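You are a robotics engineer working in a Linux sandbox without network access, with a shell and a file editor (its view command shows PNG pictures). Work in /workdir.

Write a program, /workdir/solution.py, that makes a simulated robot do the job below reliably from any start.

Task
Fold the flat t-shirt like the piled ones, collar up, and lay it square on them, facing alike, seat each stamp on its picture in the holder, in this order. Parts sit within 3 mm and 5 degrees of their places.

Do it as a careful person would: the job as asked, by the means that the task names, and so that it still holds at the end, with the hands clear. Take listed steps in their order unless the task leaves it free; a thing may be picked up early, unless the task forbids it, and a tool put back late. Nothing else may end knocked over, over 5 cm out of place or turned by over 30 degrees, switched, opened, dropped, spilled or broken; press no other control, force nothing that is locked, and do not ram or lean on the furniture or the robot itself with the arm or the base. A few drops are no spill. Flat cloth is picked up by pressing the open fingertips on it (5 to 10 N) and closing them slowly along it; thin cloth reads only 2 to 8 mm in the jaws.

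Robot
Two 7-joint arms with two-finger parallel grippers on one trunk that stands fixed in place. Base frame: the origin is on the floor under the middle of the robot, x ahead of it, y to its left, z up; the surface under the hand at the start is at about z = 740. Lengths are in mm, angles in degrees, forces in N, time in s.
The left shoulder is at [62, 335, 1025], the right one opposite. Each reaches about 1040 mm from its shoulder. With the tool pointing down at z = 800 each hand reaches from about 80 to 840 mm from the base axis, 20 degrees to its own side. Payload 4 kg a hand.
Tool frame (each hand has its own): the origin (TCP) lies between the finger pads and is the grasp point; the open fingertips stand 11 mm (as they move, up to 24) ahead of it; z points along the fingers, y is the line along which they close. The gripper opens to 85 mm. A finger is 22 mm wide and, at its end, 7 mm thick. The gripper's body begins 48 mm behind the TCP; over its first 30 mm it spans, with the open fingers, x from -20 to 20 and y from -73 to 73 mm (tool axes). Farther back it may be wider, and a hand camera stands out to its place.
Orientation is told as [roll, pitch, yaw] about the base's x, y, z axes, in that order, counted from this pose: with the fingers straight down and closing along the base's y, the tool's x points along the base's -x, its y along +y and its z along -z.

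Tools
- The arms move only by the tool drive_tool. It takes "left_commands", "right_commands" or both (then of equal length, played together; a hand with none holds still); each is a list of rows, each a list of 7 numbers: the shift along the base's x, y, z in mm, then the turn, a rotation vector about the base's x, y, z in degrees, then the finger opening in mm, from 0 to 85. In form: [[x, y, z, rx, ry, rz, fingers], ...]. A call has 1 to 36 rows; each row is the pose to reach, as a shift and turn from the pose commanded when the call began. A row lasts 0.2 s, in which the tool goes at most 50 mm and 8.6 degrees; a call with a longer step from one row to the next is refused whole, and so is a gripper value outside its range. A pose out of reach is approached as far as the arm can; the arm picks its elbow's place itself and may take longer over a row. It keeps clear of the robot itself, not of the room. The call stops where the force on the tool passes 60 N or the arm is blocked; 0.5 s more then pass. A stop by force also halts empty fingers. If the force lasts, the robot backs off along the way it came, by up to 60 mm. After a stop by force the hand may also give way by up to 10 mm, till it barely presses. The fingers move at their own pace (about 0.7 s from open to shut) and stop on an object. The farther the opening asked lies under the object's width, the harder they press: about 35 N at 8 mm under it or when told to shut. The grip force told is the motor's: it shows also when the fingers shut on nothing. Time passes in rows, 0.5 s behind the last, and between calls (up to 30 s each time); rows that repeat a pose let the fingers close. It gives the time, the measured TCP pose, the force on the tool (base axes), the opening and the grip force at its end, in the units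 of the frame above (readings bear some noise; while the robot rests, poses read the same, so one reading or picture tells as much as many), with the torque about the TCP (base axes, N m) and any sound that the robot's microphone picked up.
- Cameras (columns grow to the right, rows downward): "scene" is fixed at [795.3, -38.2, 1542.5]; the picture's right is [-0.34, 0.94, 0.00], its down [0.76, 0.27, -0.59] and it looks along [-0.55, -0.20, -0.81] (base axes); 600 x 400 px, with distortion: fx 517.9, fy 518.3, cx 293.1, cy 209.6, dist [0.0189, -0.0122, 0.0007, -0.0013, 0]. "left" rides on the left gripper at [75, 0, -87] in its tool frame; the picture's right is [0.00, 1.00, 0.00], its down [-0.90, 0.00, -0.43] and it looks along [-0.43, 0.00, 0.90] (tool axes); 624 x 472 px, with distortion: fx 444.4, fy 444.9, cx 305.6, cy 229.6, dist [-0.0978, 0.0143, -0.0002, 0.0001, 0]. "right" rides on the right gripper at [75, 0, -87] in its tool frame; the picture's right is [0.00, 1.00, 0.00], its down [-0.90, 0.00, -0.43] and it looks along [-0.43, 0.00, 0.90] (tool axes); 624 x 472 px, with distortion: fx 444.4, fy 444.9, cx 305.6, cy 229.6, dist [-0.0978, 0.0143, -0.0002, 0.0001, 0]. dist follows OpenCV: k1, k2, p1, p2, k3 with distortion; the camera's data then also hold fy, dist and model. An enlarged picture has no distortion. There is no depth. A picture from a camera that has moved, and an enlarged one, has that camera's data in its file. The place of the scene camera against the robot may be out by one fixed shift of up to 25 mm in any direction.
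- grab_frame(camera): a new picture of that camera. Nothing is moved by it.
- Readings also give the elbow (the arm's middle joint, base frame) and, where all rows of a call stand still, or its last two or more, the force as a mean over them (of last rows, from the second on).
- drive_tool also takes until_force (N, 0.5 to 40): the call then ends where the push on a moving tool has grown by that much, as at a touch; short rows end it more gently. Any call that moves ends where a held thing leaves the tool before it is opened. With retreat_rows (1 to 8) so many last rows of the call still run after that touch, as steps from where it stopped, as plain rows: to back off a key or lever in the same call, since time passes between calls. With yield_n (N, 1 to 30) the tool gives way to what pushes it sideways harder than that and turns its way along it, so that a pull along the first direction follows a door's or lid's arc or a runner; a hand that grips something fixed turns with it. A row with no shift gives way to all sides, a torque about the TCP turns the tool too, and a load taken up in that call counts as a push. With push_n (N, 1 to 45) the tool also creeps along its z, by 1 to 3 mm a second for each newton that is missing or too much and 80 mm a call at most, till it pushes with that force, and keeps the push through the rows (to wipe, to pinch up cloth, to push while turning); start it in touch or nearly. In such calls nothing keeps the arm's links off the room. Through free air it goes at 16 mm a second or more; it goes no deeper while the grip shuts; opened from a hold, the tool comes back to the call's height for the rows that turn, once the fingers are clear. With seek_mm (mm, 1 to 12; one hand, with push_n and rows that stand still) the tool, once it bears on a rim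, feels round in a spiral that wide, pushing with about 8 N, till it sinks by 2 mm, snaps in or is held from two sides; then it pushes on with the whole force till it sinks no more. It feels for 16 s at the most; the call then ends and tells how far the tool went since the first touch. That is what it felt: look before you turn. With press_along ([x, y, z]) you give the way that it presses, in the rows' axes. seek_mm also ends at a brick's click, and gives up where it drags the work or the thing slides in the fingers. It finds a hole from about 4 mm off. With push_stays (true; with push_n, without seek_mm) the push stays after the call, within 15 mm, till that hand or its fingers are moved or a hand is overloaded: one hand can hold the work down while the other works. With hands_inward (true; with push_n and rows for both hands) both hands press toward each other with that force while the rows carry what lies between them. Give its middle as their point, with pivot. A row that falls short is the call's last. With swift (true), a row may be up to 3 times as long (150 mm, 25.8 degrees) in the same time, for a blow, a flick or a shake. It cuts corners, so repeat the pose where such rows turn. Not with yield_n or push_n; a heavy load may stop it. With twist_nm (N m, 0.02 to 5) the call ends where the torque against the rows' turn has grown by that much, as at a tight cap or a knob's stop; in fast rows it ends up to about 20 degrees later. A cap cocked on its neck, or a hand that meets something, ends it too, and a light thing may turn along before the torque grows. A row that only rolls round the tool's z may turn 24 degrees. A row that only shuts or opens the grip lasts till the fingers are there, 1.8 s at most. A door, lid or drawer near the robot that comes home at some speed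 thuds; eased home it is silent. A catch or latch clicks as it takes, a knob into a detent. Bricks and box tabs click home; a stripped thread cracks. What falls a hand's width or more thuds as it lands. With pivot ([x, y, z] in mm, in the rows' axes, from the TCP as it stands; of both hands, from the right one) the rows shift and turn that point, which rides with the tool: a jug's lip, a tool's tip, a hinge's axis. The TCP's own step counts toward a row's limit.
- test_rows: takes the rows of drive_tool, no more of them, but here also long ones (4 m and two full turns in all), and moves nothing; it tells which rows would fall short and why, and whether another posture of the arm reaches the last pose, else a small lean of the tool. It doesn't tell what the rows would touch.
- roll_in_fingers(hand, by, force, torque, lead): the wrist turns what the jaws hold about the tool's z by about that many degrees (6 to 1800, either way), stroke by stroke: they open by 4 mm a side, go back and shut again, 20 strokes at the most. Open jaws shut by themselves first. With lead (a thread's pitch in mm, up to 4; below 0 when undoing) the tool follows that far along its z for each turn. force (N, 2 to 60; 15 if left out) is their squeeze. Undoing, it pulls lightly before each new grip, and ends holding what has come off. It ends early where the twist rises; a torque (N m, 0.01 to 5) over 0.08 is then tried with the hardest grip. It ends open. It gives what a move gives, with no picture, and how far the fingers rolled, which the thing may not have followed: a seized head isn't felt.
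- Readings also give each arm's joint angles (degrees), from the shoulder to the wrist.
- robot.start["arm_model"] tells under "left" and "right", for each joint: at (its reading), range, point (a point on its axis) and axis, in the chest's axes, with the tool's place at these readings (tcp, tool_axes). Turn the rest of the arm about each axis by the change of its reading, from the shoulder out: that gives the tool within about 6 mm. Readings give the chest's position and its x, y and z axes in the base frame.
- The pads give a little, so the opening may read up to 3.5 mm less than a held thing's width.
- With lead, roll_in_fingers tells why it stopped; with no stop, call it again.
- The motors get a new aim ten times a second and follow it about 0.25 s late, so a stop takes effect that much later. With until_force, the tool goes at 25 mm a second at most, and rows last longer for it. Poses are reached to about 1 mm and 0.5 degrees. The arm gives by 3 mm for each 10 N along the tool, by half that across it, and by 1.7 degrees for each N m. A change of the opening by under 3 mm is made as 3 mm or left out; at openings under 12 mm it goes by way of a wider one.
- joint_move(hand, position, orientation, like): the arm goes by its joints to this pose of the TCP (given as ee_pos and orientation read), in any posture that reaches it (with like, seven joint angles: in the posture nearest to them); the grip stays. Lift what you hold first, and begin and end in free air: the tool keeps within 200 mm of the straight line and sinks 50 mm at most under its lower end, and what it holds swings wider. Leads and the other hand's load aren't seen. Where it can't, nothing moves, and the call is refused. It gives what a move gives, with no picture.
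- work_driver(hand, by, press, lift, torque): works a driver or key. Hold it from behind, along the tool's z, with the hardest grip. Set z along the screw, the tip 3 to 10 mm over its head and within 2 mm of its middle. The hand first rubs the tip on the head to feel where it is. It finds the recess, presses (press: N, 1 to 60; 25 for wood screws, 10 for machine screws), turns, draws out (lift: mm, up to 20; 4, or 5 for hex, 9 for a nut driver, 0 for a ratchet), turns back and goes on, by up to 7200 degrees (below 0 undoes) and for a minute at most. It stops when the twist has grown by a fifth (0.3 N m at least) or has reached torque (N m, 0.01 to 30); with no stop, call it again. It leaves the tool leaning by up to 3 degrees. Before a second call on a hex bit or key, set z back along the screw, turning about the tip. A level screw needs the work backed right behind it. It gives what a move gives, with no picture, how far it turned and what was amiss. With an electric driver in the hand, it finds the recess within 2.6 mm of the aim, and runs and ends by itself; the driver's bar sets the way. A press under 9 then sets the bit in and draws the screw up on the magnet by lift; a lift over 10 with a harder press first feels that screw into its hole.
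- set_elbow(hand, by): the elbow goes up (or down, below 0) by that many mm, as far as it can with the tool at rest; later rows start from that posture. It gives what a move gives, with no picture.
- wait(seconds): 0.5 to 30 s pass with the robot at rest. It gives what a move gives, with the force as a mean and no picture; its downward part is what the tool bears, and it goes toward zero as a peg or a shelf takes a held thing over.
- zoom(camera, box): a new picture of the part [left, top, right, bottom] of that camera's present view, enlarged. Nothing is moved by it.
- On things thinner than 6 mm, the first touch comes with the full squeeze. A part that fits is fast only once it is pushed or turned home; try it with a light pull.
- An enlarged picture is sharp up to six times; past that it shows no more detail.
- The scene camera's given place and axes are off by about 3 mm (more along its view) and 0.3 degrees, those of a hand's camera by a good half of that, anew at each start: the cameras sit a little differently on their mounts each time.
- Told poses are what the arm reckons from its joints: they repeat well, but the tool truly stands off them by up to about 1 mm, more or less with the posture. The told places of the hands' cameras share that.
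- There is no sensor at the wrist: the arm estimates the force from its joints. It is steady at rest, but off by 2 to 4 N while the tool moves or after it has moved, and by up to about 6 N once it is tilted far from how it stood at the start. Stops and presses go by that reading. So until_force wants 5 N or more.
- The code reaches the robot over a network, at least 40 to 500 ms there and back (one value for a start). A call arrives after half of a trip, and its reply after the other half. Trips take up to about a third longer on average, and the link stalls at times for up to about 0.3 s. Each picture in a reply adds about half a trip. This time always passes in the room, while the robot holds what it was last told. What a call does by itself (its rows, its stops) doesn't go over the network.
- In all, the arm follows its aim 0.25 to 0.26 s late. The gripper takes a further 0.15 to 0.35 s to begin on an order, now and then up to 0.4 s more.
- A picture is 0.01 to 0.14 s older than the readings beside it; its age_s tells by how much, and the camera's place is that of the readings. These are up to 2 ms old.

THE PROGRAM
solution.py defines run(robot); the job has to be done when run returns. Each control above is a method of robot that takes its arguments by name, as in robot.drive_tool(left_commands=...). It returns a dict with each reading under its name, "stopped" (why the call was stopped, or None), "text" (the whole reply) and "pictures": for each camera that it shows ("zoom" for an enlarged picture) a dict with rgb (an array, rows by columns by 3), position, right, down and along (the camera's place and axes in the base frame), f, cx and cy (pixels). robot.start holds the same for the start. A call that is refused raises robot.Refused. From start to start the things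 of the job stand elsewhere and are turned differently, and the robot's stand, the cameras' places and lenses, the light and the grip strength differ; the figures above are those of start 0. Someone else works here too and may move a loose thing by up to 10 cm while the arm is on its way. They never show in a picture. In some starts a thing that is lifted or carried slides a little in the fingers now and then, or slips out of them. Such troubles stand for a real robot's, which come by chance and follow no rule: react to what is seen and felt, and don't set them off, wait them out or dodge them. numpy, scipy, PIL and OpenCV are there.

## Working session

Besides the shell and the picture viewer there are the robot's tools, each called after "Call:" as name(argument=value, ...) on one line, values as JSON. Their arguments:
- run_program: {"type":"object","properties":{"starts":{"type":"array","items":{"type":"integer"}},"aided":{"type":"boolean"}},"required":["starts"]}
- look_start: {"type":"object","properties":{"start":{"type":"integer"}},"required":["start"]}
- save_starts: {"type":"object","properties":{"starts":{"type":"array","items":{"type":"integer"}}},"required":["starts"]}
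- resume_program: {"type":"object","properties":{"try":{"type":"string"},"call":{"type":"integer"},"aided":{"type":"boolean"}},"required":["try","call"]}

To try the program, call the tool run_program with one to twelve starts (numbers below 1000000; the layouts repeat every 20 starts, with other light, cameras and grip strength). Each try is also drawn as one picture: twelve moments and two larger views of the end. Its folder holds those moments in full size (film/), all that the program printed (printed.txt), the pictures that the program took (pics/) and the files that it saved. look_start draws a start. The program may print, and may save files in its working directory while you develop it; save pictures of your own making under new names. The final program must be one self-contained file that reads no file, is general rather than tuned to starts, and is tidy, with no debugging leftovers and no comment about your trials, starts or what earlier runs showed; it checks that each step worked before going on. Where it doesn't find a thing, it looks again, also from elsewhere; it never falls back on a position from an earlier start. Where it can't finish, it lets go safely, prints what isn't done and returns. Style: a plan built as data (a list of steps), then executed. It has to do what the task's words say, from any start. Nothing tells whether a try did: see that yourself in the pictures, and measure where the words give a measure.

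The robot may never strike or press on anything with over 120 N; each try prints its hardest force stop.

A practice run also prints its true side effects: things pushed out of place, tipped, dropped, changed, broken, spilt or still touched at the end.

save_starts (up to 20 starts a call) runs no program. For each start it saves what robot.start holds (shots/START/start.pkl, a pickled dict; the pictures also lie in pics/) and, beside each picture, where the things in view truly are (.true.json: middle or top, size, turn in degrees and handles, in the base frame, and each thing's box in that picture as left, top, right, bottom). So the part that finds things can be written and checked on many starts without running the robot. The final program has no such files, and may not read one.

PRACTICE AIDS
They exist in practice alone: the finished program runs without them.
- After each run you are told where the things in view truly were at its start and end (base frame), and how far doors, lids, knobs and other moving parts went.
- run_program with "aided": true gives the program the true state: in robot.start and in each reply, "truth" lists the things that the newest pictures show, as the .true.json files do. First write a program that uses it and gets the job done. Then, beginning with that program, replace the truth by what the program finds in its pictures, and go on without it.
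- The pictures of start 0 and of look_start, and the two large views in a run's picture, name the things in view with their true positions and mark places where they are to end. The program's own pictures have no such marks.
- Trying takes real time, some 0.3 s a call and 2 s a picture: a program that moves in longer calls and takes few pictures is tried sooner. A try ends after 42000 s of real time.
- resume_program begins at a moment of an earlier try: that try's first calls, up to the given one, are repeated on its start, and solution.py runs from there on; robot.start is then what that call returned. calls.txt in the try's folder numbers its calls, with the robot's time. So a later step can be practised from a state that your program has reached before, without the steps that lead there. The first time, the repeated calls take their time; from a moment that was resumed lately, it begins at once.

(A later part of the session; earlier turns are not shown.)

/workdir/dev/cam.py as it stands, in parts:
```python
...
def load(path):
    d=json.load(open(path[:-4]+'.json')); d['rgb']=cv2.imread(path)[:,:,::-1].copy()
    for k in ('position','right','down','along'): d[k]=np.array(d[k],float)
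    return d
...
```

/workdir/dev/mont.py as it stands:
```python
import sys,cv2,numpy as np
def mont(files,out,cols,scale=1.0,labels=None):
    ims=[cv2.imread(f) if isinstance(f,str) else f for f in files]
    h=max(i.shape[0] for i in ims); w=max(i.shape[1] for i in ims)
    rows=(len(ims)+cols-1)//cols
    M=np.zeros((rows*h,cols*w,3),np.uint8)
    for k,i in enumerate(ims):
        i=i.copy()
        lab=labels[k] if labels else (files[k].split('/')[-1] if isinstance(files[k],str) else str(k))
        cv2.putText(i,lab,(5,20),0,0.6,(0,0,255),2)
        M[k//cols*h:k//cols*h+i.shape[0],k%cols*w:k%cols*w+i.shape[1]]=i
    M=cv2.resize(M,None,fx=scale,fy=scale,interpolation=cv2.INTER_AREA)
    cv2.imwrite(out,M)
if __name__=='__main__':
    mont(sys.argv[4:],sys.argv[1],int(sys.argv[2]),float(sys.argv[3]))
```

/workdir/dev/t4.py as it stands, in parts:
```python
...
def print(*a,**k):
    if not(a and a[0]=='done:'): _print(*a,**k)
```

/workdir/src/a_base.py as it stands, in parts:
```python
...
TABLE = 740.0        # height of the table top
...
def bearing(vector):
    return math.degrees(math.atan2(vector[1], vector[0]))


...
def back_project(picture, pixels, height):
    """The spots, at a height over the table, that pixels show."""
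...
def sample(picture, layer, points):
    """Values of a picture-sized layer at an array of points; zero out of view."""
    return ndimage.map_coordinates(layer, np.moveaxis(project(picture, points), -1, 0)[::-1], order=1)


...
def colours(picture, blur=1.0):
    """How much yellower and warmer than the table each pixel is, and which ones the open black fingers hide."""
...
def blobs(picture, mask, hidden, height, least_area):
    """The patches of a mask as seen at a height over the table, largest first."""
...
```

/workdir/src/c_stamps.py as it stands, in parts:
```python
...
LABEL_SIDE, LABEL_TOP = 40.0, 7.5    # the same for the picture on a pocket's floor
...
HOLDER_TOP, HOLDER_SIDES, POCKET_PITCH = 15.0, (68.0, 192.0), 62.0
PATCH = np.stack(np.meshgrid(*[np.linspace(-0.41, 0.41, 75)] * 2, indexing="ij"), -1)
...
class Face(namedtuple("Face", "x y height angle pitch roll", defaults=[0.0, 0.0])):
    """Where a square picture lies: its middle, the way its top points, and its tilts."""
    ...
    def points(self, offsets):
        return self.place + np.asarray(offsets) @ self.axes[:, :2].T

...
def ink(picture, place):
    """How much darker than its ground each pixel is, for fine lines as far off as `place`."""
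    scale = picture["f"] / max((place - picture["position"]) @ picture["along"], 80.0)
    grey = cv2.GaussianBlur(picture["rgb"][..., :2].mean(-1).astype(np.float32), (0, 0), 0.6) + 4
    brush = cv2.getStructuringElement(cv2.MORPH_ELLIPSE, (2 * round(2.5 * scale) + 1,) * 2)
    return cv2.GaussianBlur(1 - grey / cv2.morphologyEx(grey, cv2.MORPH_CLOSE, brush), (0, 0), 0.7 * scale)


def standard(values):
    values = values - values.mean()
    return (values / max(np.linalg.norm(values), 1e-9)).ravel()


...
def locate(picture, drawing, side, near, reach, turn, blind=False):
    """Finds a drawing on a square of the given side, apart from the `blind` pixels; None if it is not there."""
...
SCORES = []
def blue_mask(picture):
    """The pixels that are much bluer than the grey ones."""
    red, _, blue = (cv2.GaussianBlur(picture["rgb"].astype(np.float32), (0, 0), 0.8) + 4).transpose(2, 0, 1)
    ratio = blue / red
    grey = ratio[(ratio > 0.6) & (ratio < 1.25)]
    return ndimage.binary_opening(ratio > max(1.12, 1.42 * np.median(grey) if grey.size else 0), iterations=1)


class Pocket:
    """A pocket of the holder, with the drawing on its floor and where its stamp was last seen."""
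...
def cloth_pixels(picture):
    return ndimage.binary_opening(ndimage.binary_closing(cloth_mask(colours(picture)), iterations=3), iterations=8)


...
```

Call:
run_program(starts=[137,12,14,17,19,35,44,60,64,68,80,9], aided=true)

```text
start 137: the program ran to its end; ended at 134 s after 84 calls; force stops 0; side effects: none; picture: runs/023_start137/film.png
truly, at the start (base frame, mm): stamped yellow t-shirt middle [539.0, 114.0, 742.0], its own corners (two of the hem, then the upper outer ends) [[306.0, 279.0, 742.0], [309.0, -54.0, 742.0], [656.0, -137.0, 743.0], [652.0, 367.0, 743.0]], the middle of its top edge [742.0, 116.0, 742.0], 100% lying open; wooden coffee stamp middle [344.0, -136.0, 749.0], turned -94.0 degrees; wooden cup stamp middle [423.0, -149.0, 749.0], turned -99.0 degrees; wooden steam stamp middle [521.0, -194.0, 749.0], turned -83.0 degrees; folded yellow t-shirt middle [465.0, -352.0, 771.0], turned -91.0 degrees; folded yellow t-shirt middle [475.0, -350.0, 750.0], turned -94.0 degrees; blue stamp holder middle [660.0, -350.0, 747.0], turned -90.0 degrees; brown ink cube middle [770.0, -400.0, 749.0], turned -90.0 degrees
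truly, at the end (base frame, mm): stamped yellow t-shirt middle [539.0, 114.0, 742.0], its own corners (two of the hem, then the upper outer ends) [[306.0, 279.0, 742.0], [309.0, -54.0, 742.0], [656.0, -137.0, 743.0], [652.0, 367.0, 743.0]], the middle of its top edge [742.0, 116.0, 742.0], 100% lying open; wooden coffee stamp middle [660.0, -350.0, 757.0], turned -90.0 degrees; wooden cup stamp middle [661.0, -412.0, 757.0], turned -90.0 degrees; wooden steam stamp middle [661.0, -288.0, 757.0], turned -90.0 degrees; folded yellow t-shirt middle [465.0, -352.0, 771.0], turned -91.0 degrees; folded yellow t-shirt middle [475.0, -350.0, 750.0], turned -94.0 degrees; blue stamp holder middle [660.0, -350.0, 747.0], turned -90.0 degrees

start 12: the program ran to its end; ended at 127 s after 93 calls; force stops 0; side effects: none; picture: runs/023_start12/film.png
truly, at the start (base frame, mm): stamped yellow t-shirt middle [512.0, 135.0, 742.0], its own corners (two of the hem, then the upper outer ends) [[293.0, 317.0, 742.0], [270.0, -15.0, 742.0], [609.0, -125.0, 743.0], [644.0, 378.0, 743.0]], the middle of its top edge [714.0, 121.0, 742.0], 100% lying open; wooden coffee stamp middle [267.0, -190.0, 749.0], turned -83.0 degrees; wooden cup stamp middle [365.0, -167.0, 749.0], turned -82.0 degrees; wooden steam stamp middle [444.0, -188.0, 749.0], turned -104.0 degrees; folded yellow t-shirt middle [363.0, -362.0, 771.0], turned -90.0 degrees; blue stamp holder middle [560.0, -350.0, 747.0], turned -90.0 degrees; folded yellow t-shirt middle [373.0, -359.0, 750.0], turned -93.0 degrees; brown ink cube middle [670.0, -400.0, 749.0], turned -90.0 degrees
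truly, at the end (base frame, mm): stamped yellow t-shirt middle [512.0, 135.0, 742.0], its own corners (two of the hem, then the upper outer ends) [[293.0, 317.0, 742.0], [270.0, -15.0, 742.0], [609.0, -125.0, 743.0], [644.0, 378.0, 743.0]], the middle of its top edge [714.0, 121.0, 742.0], 100% lying open; wooden coffee stamp middle [560.0, -351.0, 757.0], turned -90.0 degrees; wooden cup stamp middle [559.0, -412.0, 757.0], turned -90.0 degrees; wooden steam stamp middle [560.0, -289.0, 757.0], turned -90.0 degrees; folded yellow t-shirt middle [363.0, -362.0, 771.0], turned -90.0 degrees; folded yellow t-shirt middle [373.0, -359.0, 750.0], turned -93.0 degrees; blue stamp holder middle [560.0, -350.0, 747.0], turned -90.0 degrees; brown ink cube middle [670.0, -400.0, 749.0], turned -90.0 degrees

start 14: the program ran to its end; ended at 130 s after 93 calls; force stops 0; side effects: none; picture: runs/023_start14/film.png
truly, at the start (base frame, mm): stamped yellow t-shirt middle [481.0, 70.0, 742.0], its own corners (two of the hem, then the upper outer ends) [[249.0, 237.0, 742.0], [250.0, -96.0, 742.0], [596.0, -182.0, 743.0], [596.0, 323.0, 743.0]], the middle of its top edge [684.0, 70.0, 742.0], 100% lying open; wooden coffee stamp middle [285.0, -183.0, 749.0], turned -100.0 degrees; wooden cup stamp middle [355.0, -182.0, 749.0], turned -99.0 degrees; wooden steam stamp middle [433.0, -148.0, 749.0], turned -110.0 degrees; blue stamp holder middle [560.0, -350.0, 747.0], turned -90.0 degrees; folded yellow t-shirt middle [349.0, -344.0, 771.0], turned -90.0 degrees; folded yellow t-shirt middle [359.0, -340.0, 750.0], turned -92.0 degrees; brown ink cube middle [670.0, -400.0, 749.0], turned -90.0 degrees
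truly, at the end (base frame, mm): stamped yellow t-shirt middle [485.0, 69.0, 742.0], its own corners (two of the hem, then the upper outer ends) [[249.0, 225.0, 742.0], [274.0, -106.0, 742.0], [596.0, -182.0, 742.0], [596.0, 323.0, 742.0]], the middle of its top edge [684.0, 70.0, 742.0], 100% lying open; wooden coffee stamp middle [560.0, -349.0, 757.0], turned -90.0 degrees; wooden cup stamp middle [561.0, -411.0, 757.0], turned -90.0 degrees; wooden steam stamp middle [561.0, -288.0, 757.0], turned -90.0 degrees; folded yellow t-shirt middle [349.0, -344.0, 771.0], turned -90.0 degrees; folded yellow t-shirt middle [359.0, -340.0, 750.0], turned -92.0 degrees; blue stamp holder middle [560.0, -349.0, 747.0], turned -90.0 degrees; brown ink cube middle [670.0, -400.0, 749.0], turned -90.0 degrees

start 17: the program ran to its end; ended at 137 s after 84 calls; force stops 0; side effects: none; picture: runs/023_start17/film.png
truly, at the start (base frame, mm): stamped yellow t-shirt middle [539.0, 114.0, 742.0], its own corners (two of the hem, then the upper outer ends) [[306.0, 279.0, 742.0], [309.0, -54.0, 742.0], [656.0, -137.0, 743.0], [652.0, 367.0, 743.0]], the middle of its top edge [742.0, 115.0, 742.0], 100% lying open; wooden coffee stamp middle [343.0, -136.0, 749.0], turned -94.0 degrees; wooden cup stamp middle [422.0, -149.0, 749.0], turned -99.0 degrees; wooden steam stamp middle [521.0, -195.0, 749.0], turned -83.0 degrees; folded yellow t-shirt middle [465.0, -352.0, 771.0], turned -91.0 degrees; folded yellow t-shirt middle [475.0, -350.0, 750.0], turned -94.0 degrees; blue stamp holder middle [660.0, -350.0, 747.0], turned -90.0 degrees; brown ink cube middle [770.0, -400.0, 749.0], turned -90.0 degrees
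truly, at the end (base frame, mm): stamped yellow t-shirt middle [539.0, 114.0, 742.0], its own corners (two of the hem, then the upper outer ends) [[306.0, 279.0, 742.0], [309.0, -54.0, 742.0], [656.0, -137.0, 743.0], [652.0, 367.0, 743.0]], the middle of its top edge [742.0, 115.0, 742.0], 100% lying open; wooden coffee stamp middle [659.0, -350.0, 757.0], turned -90.0 degrees; wooden cup stamp middle [660.0, -412.0, 757.0], turned -91.0 degrees; wooden steam stamp middle [660.0, -288.0, 757.0], turned -90.0 degrees; folded yellow t-shirt middle [465.0, -352.0, 771.0], turned -91.0 degrees; folded yellow t-shirt middle [475.0, -350.0, 750.0], turned -94.0 degrees; blue stamp holder middle [660.0, -350.0, 747.0], turned -90.0 degrees

start 19: the program ran to its end; ended at 139 s after 93 calls; force stops 0; side effects: none; picture: runs/023_start19/film.png
truly, at the start (base frame, mm): stamped yellow t-shirt middle [471.0, 115.0, 742.0], its own corners (two of the hem, then the upper outer ends) [[244.0, 288.0, 742.0], [235.0, -45.0, 742.0], [578.0, -140.0, 743.0], [593.0, 364.0, 743.0]], the middle of its top edge [674.0, 109.0, 742.0], 100% lying open; wooden coffee stamp middle [253.0, -174.0, 749.0], turned -66.0 degrees; wooden cup stamp middle [338.0, -180.0, 749.0], turned -101.0 degrees; wooden steam stamp middle [414.0, -152.0, 749.0], turned -85.0 degrees; folded yellow t-shirt middle [363.0, -350.0, 771.0], turned -93.0 degrees; blue stamp holder middle [560.0, -350.0, 747.0], turned -90.0 degrees; folded yellow t-shirt middle [373.0, -350.0, 750.0], turned -95.0 degrees; brown ink cube middle [670.0, -400.0, 749.0], turned -90.0 degrees
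truly, at the end (base frame, mm): stamped yellow t-shirt middle [471.0, 115.0, 742.0], its own corners (two of the hem, then the upper outer ends) [[244.0, 288.0, 742.0], [235.0, -45.0, 742.0], [578.0, -140.0, 743.0], [593.0, 364.0, 743.0]], the middle of its top edge [674.0, 109.0, 742.0], 100% lying open; wooden coffee stamp middle [560.0, -350.0, 757.0], turned -90.0 degrees; wooden cup stamp middle [559.0, -412.0, 757.0], turned -91.0 degrees; wooden steam stamp middle [560.0, -288.0, 757.0], turned -91.0 degrees; folded yellow t-shirt middle [363.0, -350.0, 771.0], turned -93.0 degrees; folded yellow t-shirt middle [373.0, -350.0, 750.0], turned -95.0 degrees; blue stamp holder middle [560.0, -350.0, 747.0], turned -90.0 degrees; brown ink cube middle [670.0, -400.0, 749.0], turned -90.0 degrees

start 35: the program ran to its end; ended at 161 s after 95 calls; force stops 0; side effects: none; picture: runs/023_start35/film.png
truly, at the start (base frame, mm): stamped yellow t-shirt middle [465.0, 82.0, 742.0], its own corners (two of the hem, then the upper outer ends) [[219.0, 226.0, 742.0], [250.0, -105.0, 742.0], [601.0, -159.0, 743.0], [556.0, 343.0, 743.0]], the middle of its top edge [667.0, 100.0, 742.0], 100% lying open; wooden coffee stamp middle [256.0, -214.0, 749.0], turned -87.0 degrees; wooden cup stamp middle [361.0, -210.0, 749.0], turned -103.0 degrees; wooden steam stamp middle [460.0, -181.0, 749.0], turned -89.0 degrees; folded yellow t-shirt middle [365.0, -405.0, 771.0], turned -89.0 degrees; folded yellow t-shirt middle [375.0, -401.0, 750.0], turned -91.0 degrees; blue stamp holder middle [560.0, -400.0, 747.0], turned -90.0 degrees; brown ink cube middle [670.0, -450.0, 749.0], turned -90.0 degrees
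truly, at the end (base frame, mm): stamped yellow t-shirt middle [465.0, 82.0, 742.0], its own corners (two of the hem, then the upper outer ends) [[219.0, 226.0, 742.0], [250.0, -105.0, 742.0], [601.0, -159.0, 743.0], [556.0, 343.0, 743.0]], the middle of its top edge [667.0, 100.0, 742.0], 100% lying open; wooden coffee stamp middle [560.0, -400.0, 757.0], turned -90.0 degrees; wooden cup stamp middle [560.0, -462.0, 757.0], turned -90.0 degrees; wooden steam stamp middle [560.0, -339.0, 757.0], turned -90.0 degrees; folded yellow t-shirt middle [365.0, -405.0, 771.0], turned -89.0 degrees; folded yellow t-shirt middle [375.0, -401.0, 750.0], turned -91.0 degrees; blue stamp holder middle [560.0, -400.0, 747.0], turned -90.0 degrees; brown ink cube middle [670.0, -450.0, 749.0], turned -90.0 degrees

start 44: the program ran to its end; ended at 123 s after 84 calls; force stops 0; side effects: none; picture: runs/023_start44/film.png
truly, at the start (base frame, mm): stamped yellow t-shirt middle [490.0, 140.0, 742.0], its own corners (two of the hem, then the upper outer ends) [[258.0, 306.0, 742.0], [259.0, -27.0, 742.0], [606.0, -112.0, 743.0], [604.0, 393.0, 743.0]], the middle of its top edge [693.0, 141.0, 742.0], 100% lying open; wooden coffee stamp middle [259.0, -128.0, 749.0], turned -92.0 degrees; wooden cup stamp middle [374.0, -185.0, 749.0], turned -91.0 degrees; wooden steam stamp middle [454.0, -160.0, 749.0], turned -83.0 degrees; folded yellow t-shirt middle [359.0, -355.0, 771.0], turned -84.0 degrees; blue stamp holder middle [560.0, -350.0, 747.0], turned -90.0 degrees; folded yellow t-shirt middle [371.0, -347.0, 750.0], turned -87.0 degrees; brown ink cube middle [670.0, -400.0, 749.0], turned -90.0 degrees
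truly, at the end (base frame, mm): stamped yellow t-shirt middle [490.0, 140.0, 742.0], its own corners (two of the hem, then the upper outer ends) [[258.0, 306.0, 742.0], [259.0, -27.0, 742.0], [606.0, -112.0, 743.0], [604.0, 393.0, 743.0]], the middle of its top edge [693.0, 141.0, 742.0], 100% lying open; wooden coffee stamp middle [560.0, -350.0, 757.0], turned -90.0 degrees; wooden cup stamp middle [561.0, -412.0, 757.0], turned -90.0 degrees; wooden steam stamp middle [561.0, -288.0, 757.0], turned -90.0 degrees; folded yellow t-shirt middle [359.0, -355.0, 771.0], turned -84.0 degrees; folded yellow t-shirt middle [371.0, -347.0, 750.0], turned -87.0 degrees; blue stamp holder middle [560.0, -350.0, 747.0], turned -90.0 degrees; brown ink cube middle [670.0, -400.0, 749.0], turned -90.0 degrees

start 60: the program ran to its end; ended at 154 s after 72 calls; force stops 0; side effects: none; picture: runs/023_start60/film.png
truly, at the start (base frame, mm): stamped yellow t-shirt middle [465.0, 134.0, 742.0], its own corners (two of the hem, then the upper outer ends) [[227.0, 291.0, 742.0], [240.0, -41.0, 742.0], [590.0, -113.0, 743.0], [569.0, 391.0, 743.0]], the middle of its top edge [668.0, 143.0, 742.0], 100% lying open; wooden coffee stamp middle [284.0, -156.0, 749.0], turned -69.0 degrees; wooden cup stamp middle [356.0, -164.0, 749.0], turned -75.0 degrees; wooden steam stamp middle [457.0, -136.0, 749.0], turned -107.0 degrees; blue stamp holder middle [560.0, -350.0, 747.0], turned -90.0 degrees; brown ink cube middle [670.0, -400.0, 749.0], turned -90.0 degrees; folded yellow t-shirt middle [352.0, -352.0, 771.0], turned -93.0 degrees; folded yellow t-shirt middle [362.0, -353.0, 750.0], turned -96.0 degrees
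truly, at the end (base frame, mm): stamped yellow t-shirt middle [465.0, 134.0, 742.0], its own corners (two of the hem, then the upper outer ends) [[227.0, 291.0, 742.0], [240.0, -41.0, 742.0], [590.0, -113.0, 743.0], [569.0, 391.0, 743.0]], the middle of its top edge [668.0, 143.0, 742.0], 100% lying open; wooden coffee stamp middle [557.0, -337.0, 762.0], turned -90.0 degrees; wooden cup stamp middle [560.0, -413.0, 757.0], turned -90.0 degrees; wooden steam stamp middle [457.0, -136.0, 749.0], turned -107.0 degrees; blue stamp holder middle [559.0, -350.0, 747.0], turned -90.0 degrees; brown ink cube middle [670.0, -400.0, 749.0], turned -90.0 degrees; folded yellow t-shirt middle [352.0, -352.0, 771.0], turned -93.0 degrees; folded yellow t-shirt middle [362.0, -353.0, 750.0], turned -96.0 degrees
trying again: a move ended early: stopped in row 13 (right hand): the held thing left the tool; the commanded pose is now the measured one
stopped, since the stamp is not to be seen from close by
not done: seat the stamp of the middle pocket; seat the stamp of the left pocket; check the stamps in the holder; take the hands clear

start 64: the program ran to its end; ended at 128 s after 84 calls; force stops 0; side effects: none; picture: runs/023_start64/film.png
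truly, at the start (base frame, mm): stamped yellow t-shirt middle [490.0, 140.0, 742.0], its own corners (two of the hem, then the upper outer ends) [[258.0, 306.0, 742.0], [259.0, -27.0, 742.0], [606.0, -112.0, 743.0], [604.0, 393.0, 743.0]], the middle of its top edge [693.0, 141.0, 742.0], 100% lying open; wooden coffee stamp middle [259.0, -128.0, 749.0], turned -92.0 degrees; wooden cup stamp middle [373.0, -185.0, 749.0], turned -91.0 degrees; wooden steam stamp middle [453.0, -160.0, 749.0], turned -83.0 degrees; blue stamp holder middle [560.0, -350.0, 747.0], turned -90.0 degrees; folded yellow t-shirt middle [359.0, -355.0, 771.0], turned -84.0 degrees; folded yellow t-shirt middle [371.0, -347.0, 750.0], turned -87.0 degrees; brown ink cube middle [670.0, -400.0, 749.0], turned -90.0 degrees
truly, at the end (base frame, mm): stamped yellow t-shirt middle [490.0, 140.0, 742.0], its own corners (two of the hem, then the upper outer ends) [[258.0, 306.0, 742.0], [259.0, -27.0, 742.0], [606.0, -112.0, 743.0], [604.0, 393.0, 743.0]], the middle of its top edge [693.0, 141.0, 742.0], 100% lying open; wooden coffee stamp middle [560.0, -350.0, 757.0], turned -90.0 degrees; wooden cup stamp middle [560.0, -412.0, 757.0], turned -90.0 degrees; wooden steam stamp middle [560.0, -287.0, 757.0], turned -90.0 degrees; folded yellow t-shirt middle [359.0, -355.0, 771.0], turned -84.0 degrees; folded yellow t-shirt middle [371.0, -347.0, 750.0], turned -87.0 degrees; blue stamp holder middle [560.0, -350.0, 747.0], turned -90.0 degrees; brown ink cube middle [670.0, -400.0, 749.0], turned -90.0 degrees

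start 68: the program ran to its end; ended at 138 s after 93 calls; force stops 0; side effects: none; picture: runs/023_start68/film.png
truly, at the start (base frame, mm): stamped yellow t-shirt middle [481.0, 70.0, 742.0], its own corners (two of the hem, then the upper outer ends) [[250.0, 237.0, 742.0], [250.0, -96.0, 742.0], [596.0, -182.0, 743.0], [596.0, 322.0, 743.0]], the middle of its top edge [684.0, 70.0, 742.0], 100% lying open; wooden coffee stamp middle [246.0, -189.0, 749.0], turned -91.0 degrees; wooden cup stamp middle [349.0, -174.0, 749.0], turned -61.0 degrees; wooden steam stamp middle [450.0, -151.0, 749.0], turned -95.0 degrees; folded yellow t-shirt middle [358.0, -347.0, 771.0], turned -94.0 degrees; blue stamp holder middle [560.0, -350.0, 747.0], turned -90.0 degrees; folded yellow t-shirt middle [368.0, -348.0, 750.0], turned -97.0 degrees; brown ink cube middle [670.0, -400.0, 749.0], turned -90.0 degrees
truly, at the end (base frame, mm): stamped yellow t-shirt middle [488.0, 68.0, 743.0], its own corners (two of the hem, then the upper outer ends) [[250.0, 217.0, 742.0], [295.0, -112.0, 742.0], [596.0, -182.0, 743.0], [596.0, 323.0, 742.0]], the middle of its top edge [684.0, 70.0, 742.0], 100% lying open; wooden coffee stamp middle [559.0, -348.0, 757.0], turned -90.0 degrees; wooden cup stamp middle [560.0, -410.0, 757.0], turned -90.0 degrees; wooden steam stamp middle [559.0, -287.0, 757.0], turned -90.0 degrees; folded yellow t-shirt middle [358.0, -347.0, 771.0], turned -94.0 degrees; folded yellow t-shirt middle [368.0, -348.0, 750.0], turned -97.0 degrees; blue stamp holder middle [560.0, -349.0, 747.0], turned -90.0 degrees; brown ink cube middle [670.0, -400.0, 749.0], turned -90.0 degrees

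start 80: the program ran to its end; ended at 145 s after 84 calls; force stops 0; side effects: none; picture: runs/023_start80/film.png
truly, at the start (base frame, mm): stamped yellow t-shirt middle [465.0, 134.0, 742.0], its own corners (two of the hem, then the upper outer ends) [[227.0, 291.0, 742.0], [240.0, -41.0, 742.0], [590.0, -113.0, 743.0], [569.0, 391.0, 743.0]], the middle of its top edge [668.0, 143.0, 742.0], 100% lying open; wooden coffee stamp middle [284.0, -156.0, 749.0], turned -69.0 degrees; wooden cup stamp middle [356.0, -164.0, 749.0], turned -75.0 degrees; wooden steam stamp middle [457.0, -136.0, 749.0], turned -107.0 degrees; blue stamp holder middle [560.0, -350.0, 747.0], turned -90.0 degrees; brown ink cube middle [670.0, -400.0, 749.0], turned -90.0 degrees; folded yellow t-shirt middle [352.0, -352.0, 771.0], turned -93.0 degrees; folded yellow t-shirt middle [362.0, -353.0, 750.0], turned -96.0 degrees
truly, at the end (base frame, mm): stamped yellow t-shirt middle [465.0, 134.0, 742.0], its own corners (two of the hem, then the upper outer ends) [[227.0, 291.0, 742.0], [240.0, -41.0, 742.0], [590.0, -113.0, 743.0], [569.0, 391.0, 743.0]], the middle of its top edge [668.0, 143.0, 742.0], 100% lying open; wooden coffee stamp middle [560.0, -351.0, 757.0], turned -89.0 degrees; wooden cup stamp middle [560.0, -412.0, 757.0], turned -90.0 degrees; wooden steam stamp middle [559.0, -288.0, 757.0], turned -90.0 degrees; folded yellow t-shirt middle [352.0, -352.0, 771.0], turned -93.0 degrees; folded yellow t-shirt middle [362.0, -353.0, 750.0], turned -96.0 degrees; blue stamp holder middle [560.0, -350.0, 747.0], turned -90.0 degrees; brown ink cube middle [670.0, -400.0, 749.0], turned -90.0 degrees

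start 9: the program ran to its end; ended at 146 s after 84 calls; force stops 0; side effects: none; picture: runs/023_start9/film.png
truly, at the start (base frame, mm): stamped yellow t-shirt middle [481.0, 70.0, 742.0], its own corners (two of the hem, then the upper outer ends) [[249.0, 237.0, 742.0], [250.0, -96.0, 742.0], [596.0, -182.0, 743.0], [596.0, 323.0, 743.0]], the middle of its top edge [684.0, 70.0, 742.0], 100% lying open; wooden coffee stamp middle [274.0, -144.0, 749.0], turned -102.0 degrees; wooden cup stamp middle [348.0, -166.0, 749.0], turned -93.0 degrees; wooden steam stamp middle [461.0, -179.0, 749.0], turned -79.0 degrees; blue stamp holder middle [560.0, -350.0, 747.0], turned -90.0 degrees; brown ink cube middle [670.0, -400.0, 749.0], turned -90.0 degrees; folded yellow t-shirt middle [347.0, -353.0, 771.0], turned -87.0 degrees; folded yellow t-shirt middle [359.0, -347.0, 750.0], turned -89.0 degrees
truly, at the end (base frame, mm): stamped yellow t-shirt middle [481.0, 70.0, 742.0], its own corners (two of the hem, then the upper outer ends) [[249.0, 237.0, 742.0], [250.0, -96.0, 742.0], [596.0, -182.0, 743.0], [596.0, 323.0, 743.0]], the middle of its top edge [684.0, 70.0, 742.0], 100% lying open; wooden coffee stamp middle [561.0, -350.0, 757.0], turned -90.0 degrees; wooden cup stamp middle [560.0, -412.0, 757.0], turned -90.0 degrees; wooden steam stamp middle [560.0, -288.0, 757.0], turned -90.0 degrees; folded yellow t-shirt middle [347.0, -353.0, 771.0], turned -87.0 degrees; folded yellow t-shirt middle [359.0, -347.0, 750.0], turned -89.0 degrees; blue stamp holder middle [560.0, -350.0, 747.0], turned -90.0 degrees; brown ink cube middle [670.0, -400.0, 749.0], turned -90.0 degrees
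```

```bash
cd /workdir; tail -32 runs/023_start60/dbg.txt | cut -c1-170; ls runs/023_start60/pics/*.png | tail -14; grep -E "^(grasp|hold)|set_down" runs/023_start68/dbg.txt | cut -c1-120
```

```text
  #hover t72 w62 r 559 -350 801 F 0 -0 1 op 56.8 E 334 -278 1340 j7 109 
measure [ 561.1 -348.6    8.    -0.1    0.3   -0.1] 1.0
  #hover t76 w65 r 284 -154 813 F -1 0 0 op 56.8 E 152 -228 1423 j7 83 
measure [ 284.3 -154.5   18.4   20.8    0.4   -0.2] 1.0
grasp [ 284. -154.   19.   21.    0.    0.] True
  #grip_sta t77 w67 r 285 -154 774 F -0 -1 2 op 56.8 E 192 -204 1404 j7 87 
  #grip_sta t79 w69 r 284 -155 745 F 0 -1 1 op 56.8 E 224 -188 1385 j7 89 
  #grip_sta t80 w70 r 284 -155 747 F -0 0 0 op 44.9 E 223 -189 1386 j7 89 
  #carry_st t84 w75 r 561 -220 782 F -0 1 -1 op 44.9 E 330 -220 1328 j7 92 
hold -0.0 0.99
  #carry_st t89 w80 r 561 -349 770 F 0 1 -0 op 36.0 E 347 -297 1330 j7 106 stopped in row 13 (right hand): the held thing left the tool; the commanded pose is now the mea
  #set_down t90 w81 r 561 -349 770 F -0 0 -1 op 56.8 E 347 -297 1330 j7 106 
  #set_down t91 w83 r 561 -349 816 F -0 0 -2 op 56.8 E 323 -298 1351 j7 104 
  #hover t95 w85 r 283 -154 811 F -0 0 0 op 56.8 E 162 -238 1423 j7 79 
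measure [ 251.8 -228.   -26.    -5.5   -2.2    9.7] 0.81
  #find_sta t99 w89 r 402 -169 996 F 0 0 -2 op 84.8 E 77 -315 1445 j7 -33 
  #hover t105 w94 r 156 25 811 F -0 -0 0 op 56.8 E 111 -149 1401 j7 27 
measure None 0.6
  #find_sta t110 w98 r 400 -168 995 F -0 -1 -1 op 84.8 E 75 -315 1445 j7 -33 
  #hover t117 w104 r 299 -325 812 F -1 0 -0 op 56.8 E 234 -325 1408 j7 167 
measure None 0.62
  #find_sta t122 w109 r 400 -169 995 F -1 -1 -2 op 84.8 E 75 -317 1445 j7 -33 
  #hover t128 w114 r 159 28 812 F 0 -0 0 op 56.8 E 105 -147 1401 j7 30 
measure None 0.58
  #find_sta t133 w118 r 401 -168 995 F 0 -0 -0 op 84.8 E 75 -313 1445 j7 -32 
  #hover t139 w123 r 445 -161 813 F -1 -1 -1 op 56.8 E 239 -197 1382 j7 62 
measure None 0.65
  #find_sta t142 w126 r 402 -169 995 F -0 -0 -2 op 84.8 E 73 -311 1445 j7 -32 
  #find_sta t146 w130 r 599 -169 995 F 0 -0 -1 op 84.8 E 216 -186 1388 j7 -2 
  #hover t152 w135 r 554 -345 812 F 0 -0 0 op 56.8 E 321 -302 1353 j7 105 
measure [ 558.9 -342.8   20.8    0.5    0.9    6.9] 0.99
  #rise t154 w138 r 555 -345 920 F 0 0 -2 op 56.8 E 272 -302 1387 j7 103 
runs/023_start60/pics/052_right.png
runs/023_start60/pics/055_right.png
runs/023_start60/pics/061_right.png
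runs/023_start60/pics/064_right.png
runs/023_start60/pics/067_right.png
runs/023_start60/pics/069_right.png
runs/023_start60/pics/072_right.png
runs/023_start60/pics/074_right.png
runs/023_start60/pics/077_right.png
runs/023_start60/pics/079_right.png
runs/023_start60/pics/082_right.png
runs/023_start60/pics/084_right.png
runs/023_start60/pics/086_right.png
runs/023_start60/pics/089_right.png
grasp [ 349. -175.   19.   29.    0.    0.] True
hold 5.2 0.99
hold 5.2 0.99
  #set_down t59 w51 r 560 -412 760 F -0 0 -0 op 56.8 E 362 -311 1317 j7 119 
  #set_down t60 w53 r 560 -412 805 F -1 3 -0 op 56.8 E 340 -305 1338 j7 118 
grasp [ 247. -189.   19.   -1.    0.  -12.] False
  #set_down t72 w63 r 400 -68 759 F -2 0 0 op 44.9 E 217 -82 1327 j7 55 
  #set_down t73 w87 r 398 -67 748 F -4 1 3 op 44.9 E 222 -79 1321 j7 55 stopped in row 4 (right hand): the force on the 
  #set_down t74 w107 r 398 -67 747 F -3 1 1 op 56.8 E 223 -78 1320 j7 55 
  #set_down t76 w111 r 398 -68 793 F -1 1 0 op 56.8 E 206 -100 1345 j7 55 
grasp [399. -69.  19.   1.   0.   0.] True
hold -0.0 1.00
hold -0.0 1.00
  #set_down t102 w160 r 559 -350 755 F -4 1 -2 op 56.8 E 356 -309 1323 j7 104 
  #set_down t103 w161 r 560 -350 800 F -2 0 -1 op 56.8 E 333 -305 1344 j7 104 
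grasp [ 450. -151.   19.   -5.    0.    0.] True
hold -0.0 1.00
hold -0.0 1.00
  #set_down t127 w185 r 559 -287 755 F -2 -1 -0 op 56.8 E 351 -276 1324 j7 94 
  #set_down t128 w186 r 559 -287 800 F -3 0 -0 op 56.8 E 327 -275 1345 j7 94 
```

```bash
cd /workdir; ls runs/023_start60/pics | head -30; cat runs/023_start60/pics/064_right.json | head -c 900; echo; cat dev/x.py | head -40; P=runs/023_start60/pics;  python3 dev/mont.py dev/m.jpg 3 0.66 $P/061_right.png $P/064_right.png $P/067_right.png $P/069_right.png $P/086_right.png $P/089_right.png
```

```text
000_left.json
000_left.png
000_right.json
000_right.png
000_scene.json
000_scene.png
007_right.json
007_right.png
009_right.json
009_right.png
010_zoom.json
010_zoom.png
013_right.json
013_right.png
016_right.json
016_right.png
018_right.json
018_right.png
021_right.json
021_right.png
026_right.json
026_right.png
028_right.json
028_right.png
031_right.json
031_right.png
040_right.json
040_right.png
043_right.json
043_right.png
{"position": [448.8, -168.0, 1121.1], "right": [0.003, -1.0, 0.0009], "down": [-0.977, -0.0028, 0.2133], "along": [-0.2132, -0.0016, -0.977], "f": 444.4, "cx": 305.6, "cy": 229.6, "fy": 444.9, "dist": [-0.0978, 0.0143, -0.0002, 0.0001, 0], "model": "radial", "age_s": 0.033}
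import sys,time; sys.path.insert(0,'dev'); sys.path.insert(0,'.')
from cam import load
import glob,json
exec(open('src/a_base.py').read()+open('src/b_cloth.py').read()+open('src/c_stamps.py').read())
TILT_COST=float(sys.argv[1]); np.set_printoptions(suppress=True,precision=1,linewidth=200)
def tool(p):
    # tool frame from camera data
    y=p['right']; z=p['along']*math.cos(math.radians(25.3))-p['down']*math.sin(math.radians(25.3)); x=np.cross(y,z); R=np.column_stack([x,y,z])
    return rigid(p['position']-R@CAMERA_MOUNT,R)
for run in ('015_start5','015_start3','015_start17','014_start14','014_start19','015_start2'):
    P=[load(x) for x in sorted(glob.glob(f'runs/{run}/pics/*.png')) if '000_' not in x]
    P=[p for p in P if p['position'][2]<900 and p['rgb'][300,300,0]>p['rgb'][300,300,2]*1.2]
    for k in range(0,9,3):
        T=tool(P[k]); ang=attitude(T[:3,:3])[0]-270
        f0=Face(*T[:2,3],T[2,3]-12-TABLE,ang); D=sample(P[k],ink(P[k],f0.place),f0.points(PATCH*45))
        out=[]
        for p in P[k+1:k+3]:
            T=tool(p); f=Face(*T[:2,3],T[2,3]-12-TABLE,attitude(T[:3,:3])[0]-270)
            g=locate(p,D,45,f,8,6); out.append(np.r_[np.subtract(g,f),SCORES[-1]] if g else None)
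        print(run,*out)
```

View /workdir/dev/m.jpg

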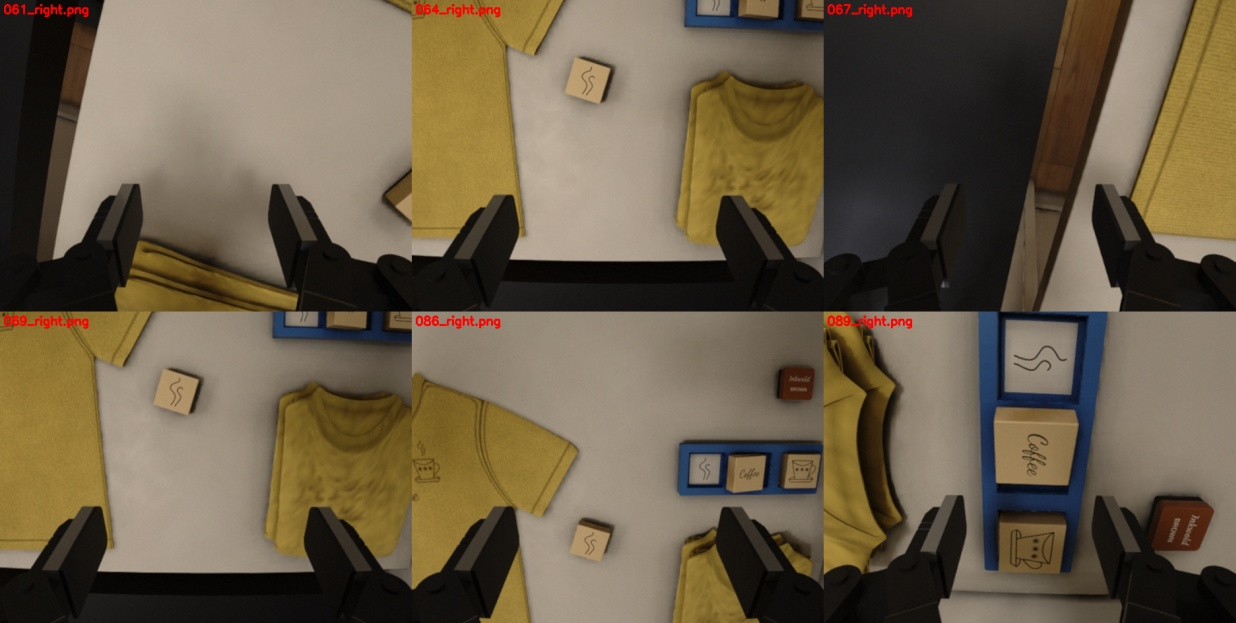

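```bash
cd /workdir; cat dev/cam.py | head -20; cat > dev/rec.py <<'E'
# offline: scores and colours of stamp matches on saved pictures
import sys,time,glob,json,pickle,os; sys.path.insert(0,'dev'); sys.path.insert(0,'.')
from cam import load
def LOG(*a): pass
exec(open('src/a_base.py').read()+open('src/b_cloth.py').read()+open('src/c_stamps.py').read())
cv2.setNumThreads(1)
def drawings(d):
    for z in sorted(glob.glob(d+'/pics/*_zoom.png')):
        picture=load(z)
        if picture['position'][2]>1100: continue
        blue = blue_mask(picture)
        holes = ndimage.binary_opening(ndimage.binary_fill_holes(blue) & ~blue, iterations=5)
        spots = sorted((b.middle for b in blobs(picture, holes, np.zeros_like(blue), LABEL_TOP, 900)),key=lambda s:s[1])
        if len(spots)==3:
            scale = np.linalg.norm(spots[2] - spots[0]) / (2 * POCKET_PITCH)
            labels = [Face(*spot, LABEL_TOP, bearing(spots[2] - spots[0]) - 90) for spot in spots]
            layer = ink(picture, labels[1].place)
            return z,[Pocket(l, sample(picture, layer, l.points(PATCH * LABEL_SIDE * scale))) for l in labels]
    return None,None
def one(d):
    global SURE
    SURE=0
    z,P=drawings(d); out=[]
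    if not P: return out
    files=[f for f in sorted(glob.glob(d+'/pics/*_right.png')) if f>z]
    close=0
    for f in files:
        p=load(f); h=p['position'][2]-TABLE
        if h<300:
            if h<150: continue
            close+=1
            if close%3!=2: continue
        c=back_project(p,[[312,236]],19)[0]; seen=colours(p,1.0); cl=cloth_pixels(p)
        for i,k in enumerate(P):
            face=locate(p,k.drawing,45,Face(*c,19,0),260 if h>300 else 50,180,cl)
            pts=face.points(PATCH*45)
            out.append((f,i,h,SCORES[-1],*face,*np.percentile(sample(p,seen.warm,pts),[10,50]),np.median(sample(p,seen.yellow,pts)),sample(p,cl.astype(float),pts).mean()))
    return out
if __name__=='__main__':
    from multiprocessing import Pool
    D=[d for r in sys.argv[1:] for d in sorted(glob.glob(f'runs/{r}_*'))]
    R=sum(Pool(2).map(one,D,1),[]); pickle.dump(R,open('dev/rec.pkl','wb')); print(len(R))
E
time OMP_NUM_THREADS=1 OPENBLAS_NUM_THREADS=1 python3 dev/rec.py 016 021 022 023
```

```text
import json,cv2,numpy as np
def load(path):
    d=json.load(open(path[:-4]+'.json')); d['rgb']=cv2.imread(path)[:,:,::-1].copy()
    for k in ('position','right','down','along'): d[k]=np.array(d[k],float)
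    return d
def project(pic,P):
    d=np.asarray(P,float)-pic['position']
    z=d@pic['along']; x=d@pic['right']/z; y=d@pic['down']/z
    k1,k2,p1,p2,k3=pic.get('dist',np.zeros(5)); r=x*x+y*y
    g=1+r*(k1+r*(k2+r*k3))
    u=pic['f']*(x*g+2*p1*x*y+p2*(r+2*x*x))+pic['cx']; v=pic.get('fy',pic['f'])*(y*g+p1*(r+2*y*y)+2*p2*x*y)+pic['cy']
    bad=(z<=0)|(r>1.5)
    return np.stack([np.where(bad,-1e4,u),np.where(bad,-1e4,v)],-1)
def ray(pic,uv):
    K=np.array([[pic['f'],0,pic['cx']],[0,pic.get('fy',pic['f']),pic['cy']],[0,0,1]])
    n=cv2.undistortPoints(np.array(uv,float).reshape(-1,1,2),K,np.array(pic.get('dist',np.zeros(5)),float)).reshape(-1,2)
    return n[:,:1]*pic['right']+n[:,1:]*pic['down']+pic['along']
def hit(pic,uv,z):
    r=ray(pic,uv); return pic['position']+r*((z-pic['position'][2])/r[:,2:])
def ortho(pic,z,x0,x1,y0,y1,res=1.0,grid=0):
957
real	1m35.947s
user	3m6.236s
sys	0m2.137s
```

```bash
cd /workdir; cat > dev/rec2.py <<'E'
import pickle,sys,numpy as np,cv2
sys.path.insert(0,'dev'); sys.path.insert(0,'.')
from rec import *
R=pickle.load(open('dev/rec.pkl','rb'))
A=np.array([r[1:] for r in R],float) # i,h,score,x,y,height,ang,pitch,roll,w10,w50,y50,cl
for wide in (1,0):
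  for i in range(3):
    m=(A[:,0]==i)&((A[:,1]>300)==wide)
    print('wide' if wide else 'close',i,np.histogram(A[m,2],[0,.7,.75,.8,.83,.86,.89,.92,.95,1.01])[0])
g=A[:,2]>0.9
print('warm10',np.percentile(A[g,9],[0,5,25,50,75,95,100]).round(2)); print(np.histogram(A[g,9],np.arange(-.2,.6,.04))[0])
print('warm50',np.histogram(A[g,10],np.arange(-.2,.6,.04))[0]); print('yellow',np.histogram(A[g,11],np.arange(-.2,.6,.04))[0])
sel=[r for r in R if 0.77<=r[3]<=0.92]; sel.sort(key=lambda r:r[3]); T=[]
for r in sel[:96]:
    p=load(r[0]); f=Face(*r[4:10]); pts=f.points(PATCH*80)
    im=np.stack([sample(p,p['rgb'][...,c].astype(np.float32),pts) for c in (2,1,0)],-1).astype(np.uint8)[::-1,::-1]
    im=cv2.resize(im,(100,100)); cv2.putText(im,'%.2f %d h%d'%(r[3],r[1],r[6]),(1,10),0,.38,(0,0,255),1); cv2.putText(im,'%.2f %s'%(r[10],'W' if r[2]>300 else ''),(1,96),0,.38,(0,0,255),1); T.append(im)
print(len(sel))
while len(T)%12: T.append(np.zeros_like(T[0]))
cv2.imwrite('dev/m.jpg',np.vstack([np.hstack(T[i:i+12]) for i in range(0,len(T),12)]))
E
python3 dev/rec2.py
```

```text
wide 0 [13  2  0  0  0  0  2  2 50]
wide 1 [ 0  0  1  2  7  2  0  0 57]
wide 2 [ 0  1  1  0  0  0  0  0 67]
close 0 [121  25   5   0   0   0   0   0  99]
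close 1 [ 13   2  13  14  28  43   0   0 137]
close 2 [  7  58  78   3   0   0   0   1 103]
warm10 [-0.06 -0.05  0.2   0.25  0.27  0.42  0.53]
[  0   0   0  60  53   1   1   8   1   8  97 175  45  13  13  23  12   4
   2]
warm50 [  0   0   0  18  92   3   1   5   3   5  59 172  68  15  11  13  20  20
   5]
yellow [  0   0   0   0 112   4 282  82  36   0   0   0   0   0   0   0   0   0
   0]
167
```

View /workdir/dev/m.jpg

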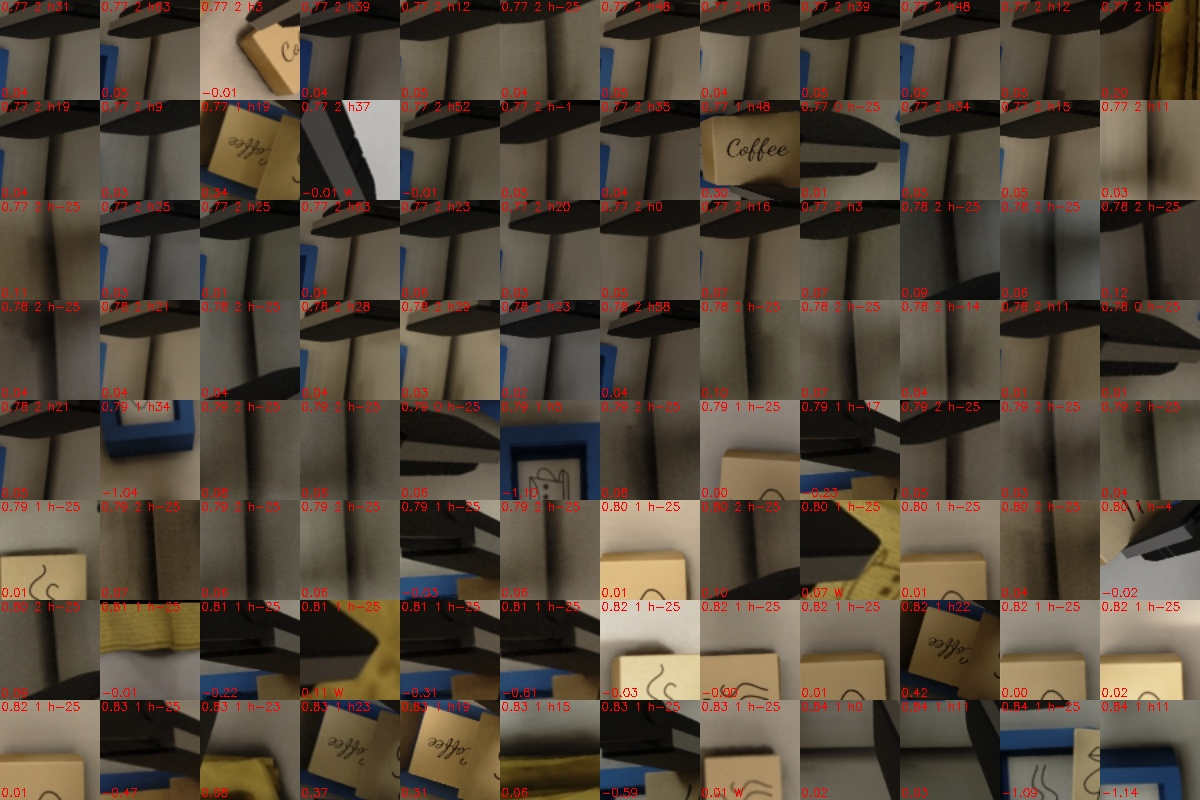

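```bash
cd /workdir; sed -i 's/^sel=.*T=\[\]$/sel=[r for r in R if (r[3]>0.9 and 0.0<r[11]<0.21) or 0.885<r[3]<0.955]; sel.sort(key=lambda r:r[3]); T=[]/; s/r\[10\],/r[11],/' dev/rec2.py; python3 dev/rec2.py | tail -1
```

```text
28
```

View /workdir/dev/m.jpg

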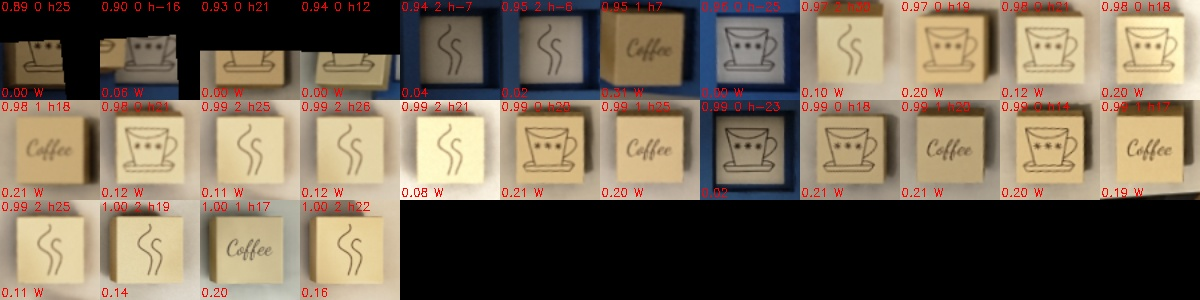

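```bash
cd /workdir; cp dev/rec.pkl dev/rec0.pkl; cat > dev/rec3.py <<'E'
import pickle,sys,numpy as np,cv2,os
sys.path.insert(0,'dev'); sys.path.insert(0,'.')
import rec
from rec import *
R=pickle.load(open('dev/rec0.pkl','rb')); D={}
out=[]
for r in R:
    if r[3]<0.75: continue
    d=r[0].split('/pics')[0]
    if d not in D: D[d]=drawings(d)[1]
    p=load(r[0]); f=Face(*r[4:10]); dr=D[d][r[1]].drawing
    s=sample(p,ink(p,f.place),f.points(PATCH*45))
    row=[r[1],r[2]>300,r[3]]
    for sg in (3,5,8):
        hp=lambda a: standard(a-cv2.GaussianBlur(a,(0,0),sg))
        row.append(hp(s)@hp(dr))
    gx=lambda a: standard(np.gradient(a,axis=1)); gy=lambda a: standard(np.gradient(a,axis=0))
    row.append(min(gx(s)@gx(dr),gy(s)@gy(dr)))
    out.append(row)
A=np.array(out,float); np.set_printoptions(suppress=True,precision=2,linewidth=200)
for w in (1,0):
  for i in range(3):
    m=(A[:,0]==i)&(A[:,1]==w)
    t=m&(A[:,2]>0.945); f=m&(A[:,2]<0.895)
    print('wide' if w else 'close',i,'true min',A[t,2:].min(0),'p5',np.percentile(A[t,2:],5,axis=0),'false top3',np.sort(A[f,2:],axis=0)[-3:].T.round(2).tolist() if f.any() else '')
E
python3 dev/rec3.py
```

```text
wide 0 true min [0.96 0.92 0.94 0.95 0.9 ] p5 [0.97 0.95 0.96 0.96 0.93] false top3 [[0.89], [0.63], [0.63], [0.64], [0.56]]
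wide 1 true min [0.95 0.84 0.88 0.91 0.84] p5 [0.97 0.9  0.92 0.94 0.88] false top3 [[0.85, 0.86, 0.87], [0.21, 0.23, 0.24], [0.3, 0.33, 0.35], [0.42, 0.42, 0.45], [0.17, 0.17, 0.22]]
wide 2 true min [0.96 0.92 0.94 0.95 0.9 ] p5 [0.98 0.96 0.97 0.97 0.94] false top3 [[0.77], [0.33], [0.36], [0.36], [0.21]]
close 0 true min [0.96 0.96 0.97 0.98 0.96] p5 [0.98 0.97 0.98 0.98 0.97] false top3 [[0.77, 0.78, 0.79], [0.07, 0.09, 0.24], [0.11, 0.12, 0.28], [0.17, 0.17, 0.32], [0.07, 0.09, 0.15]]
close 1 true min [0.98 0.96 0.96 0.97 0.96] p5 [0.99 0.96 0.97 0.98 0.97] false top3 [[0.88, 0.88, 0.88], [0.28, 0.29, 0.44], [0.34, 0.35, 0.5], [0.45, 0.46, 0.57], [0.32, 0.33, 0.41]]
close 2 true min [0.95 0.95 0.96 0.97 0.93] p5 [0.98 0.98 0.98 0.98 0.98] false top3 [[0.8, 0.8, 0.8], [0.28, 0.3, 0.33], [0.29, 0.3, 0.41], [0.29, 0.31, 0.43], [0.21, 0.22, 0.32]]
```

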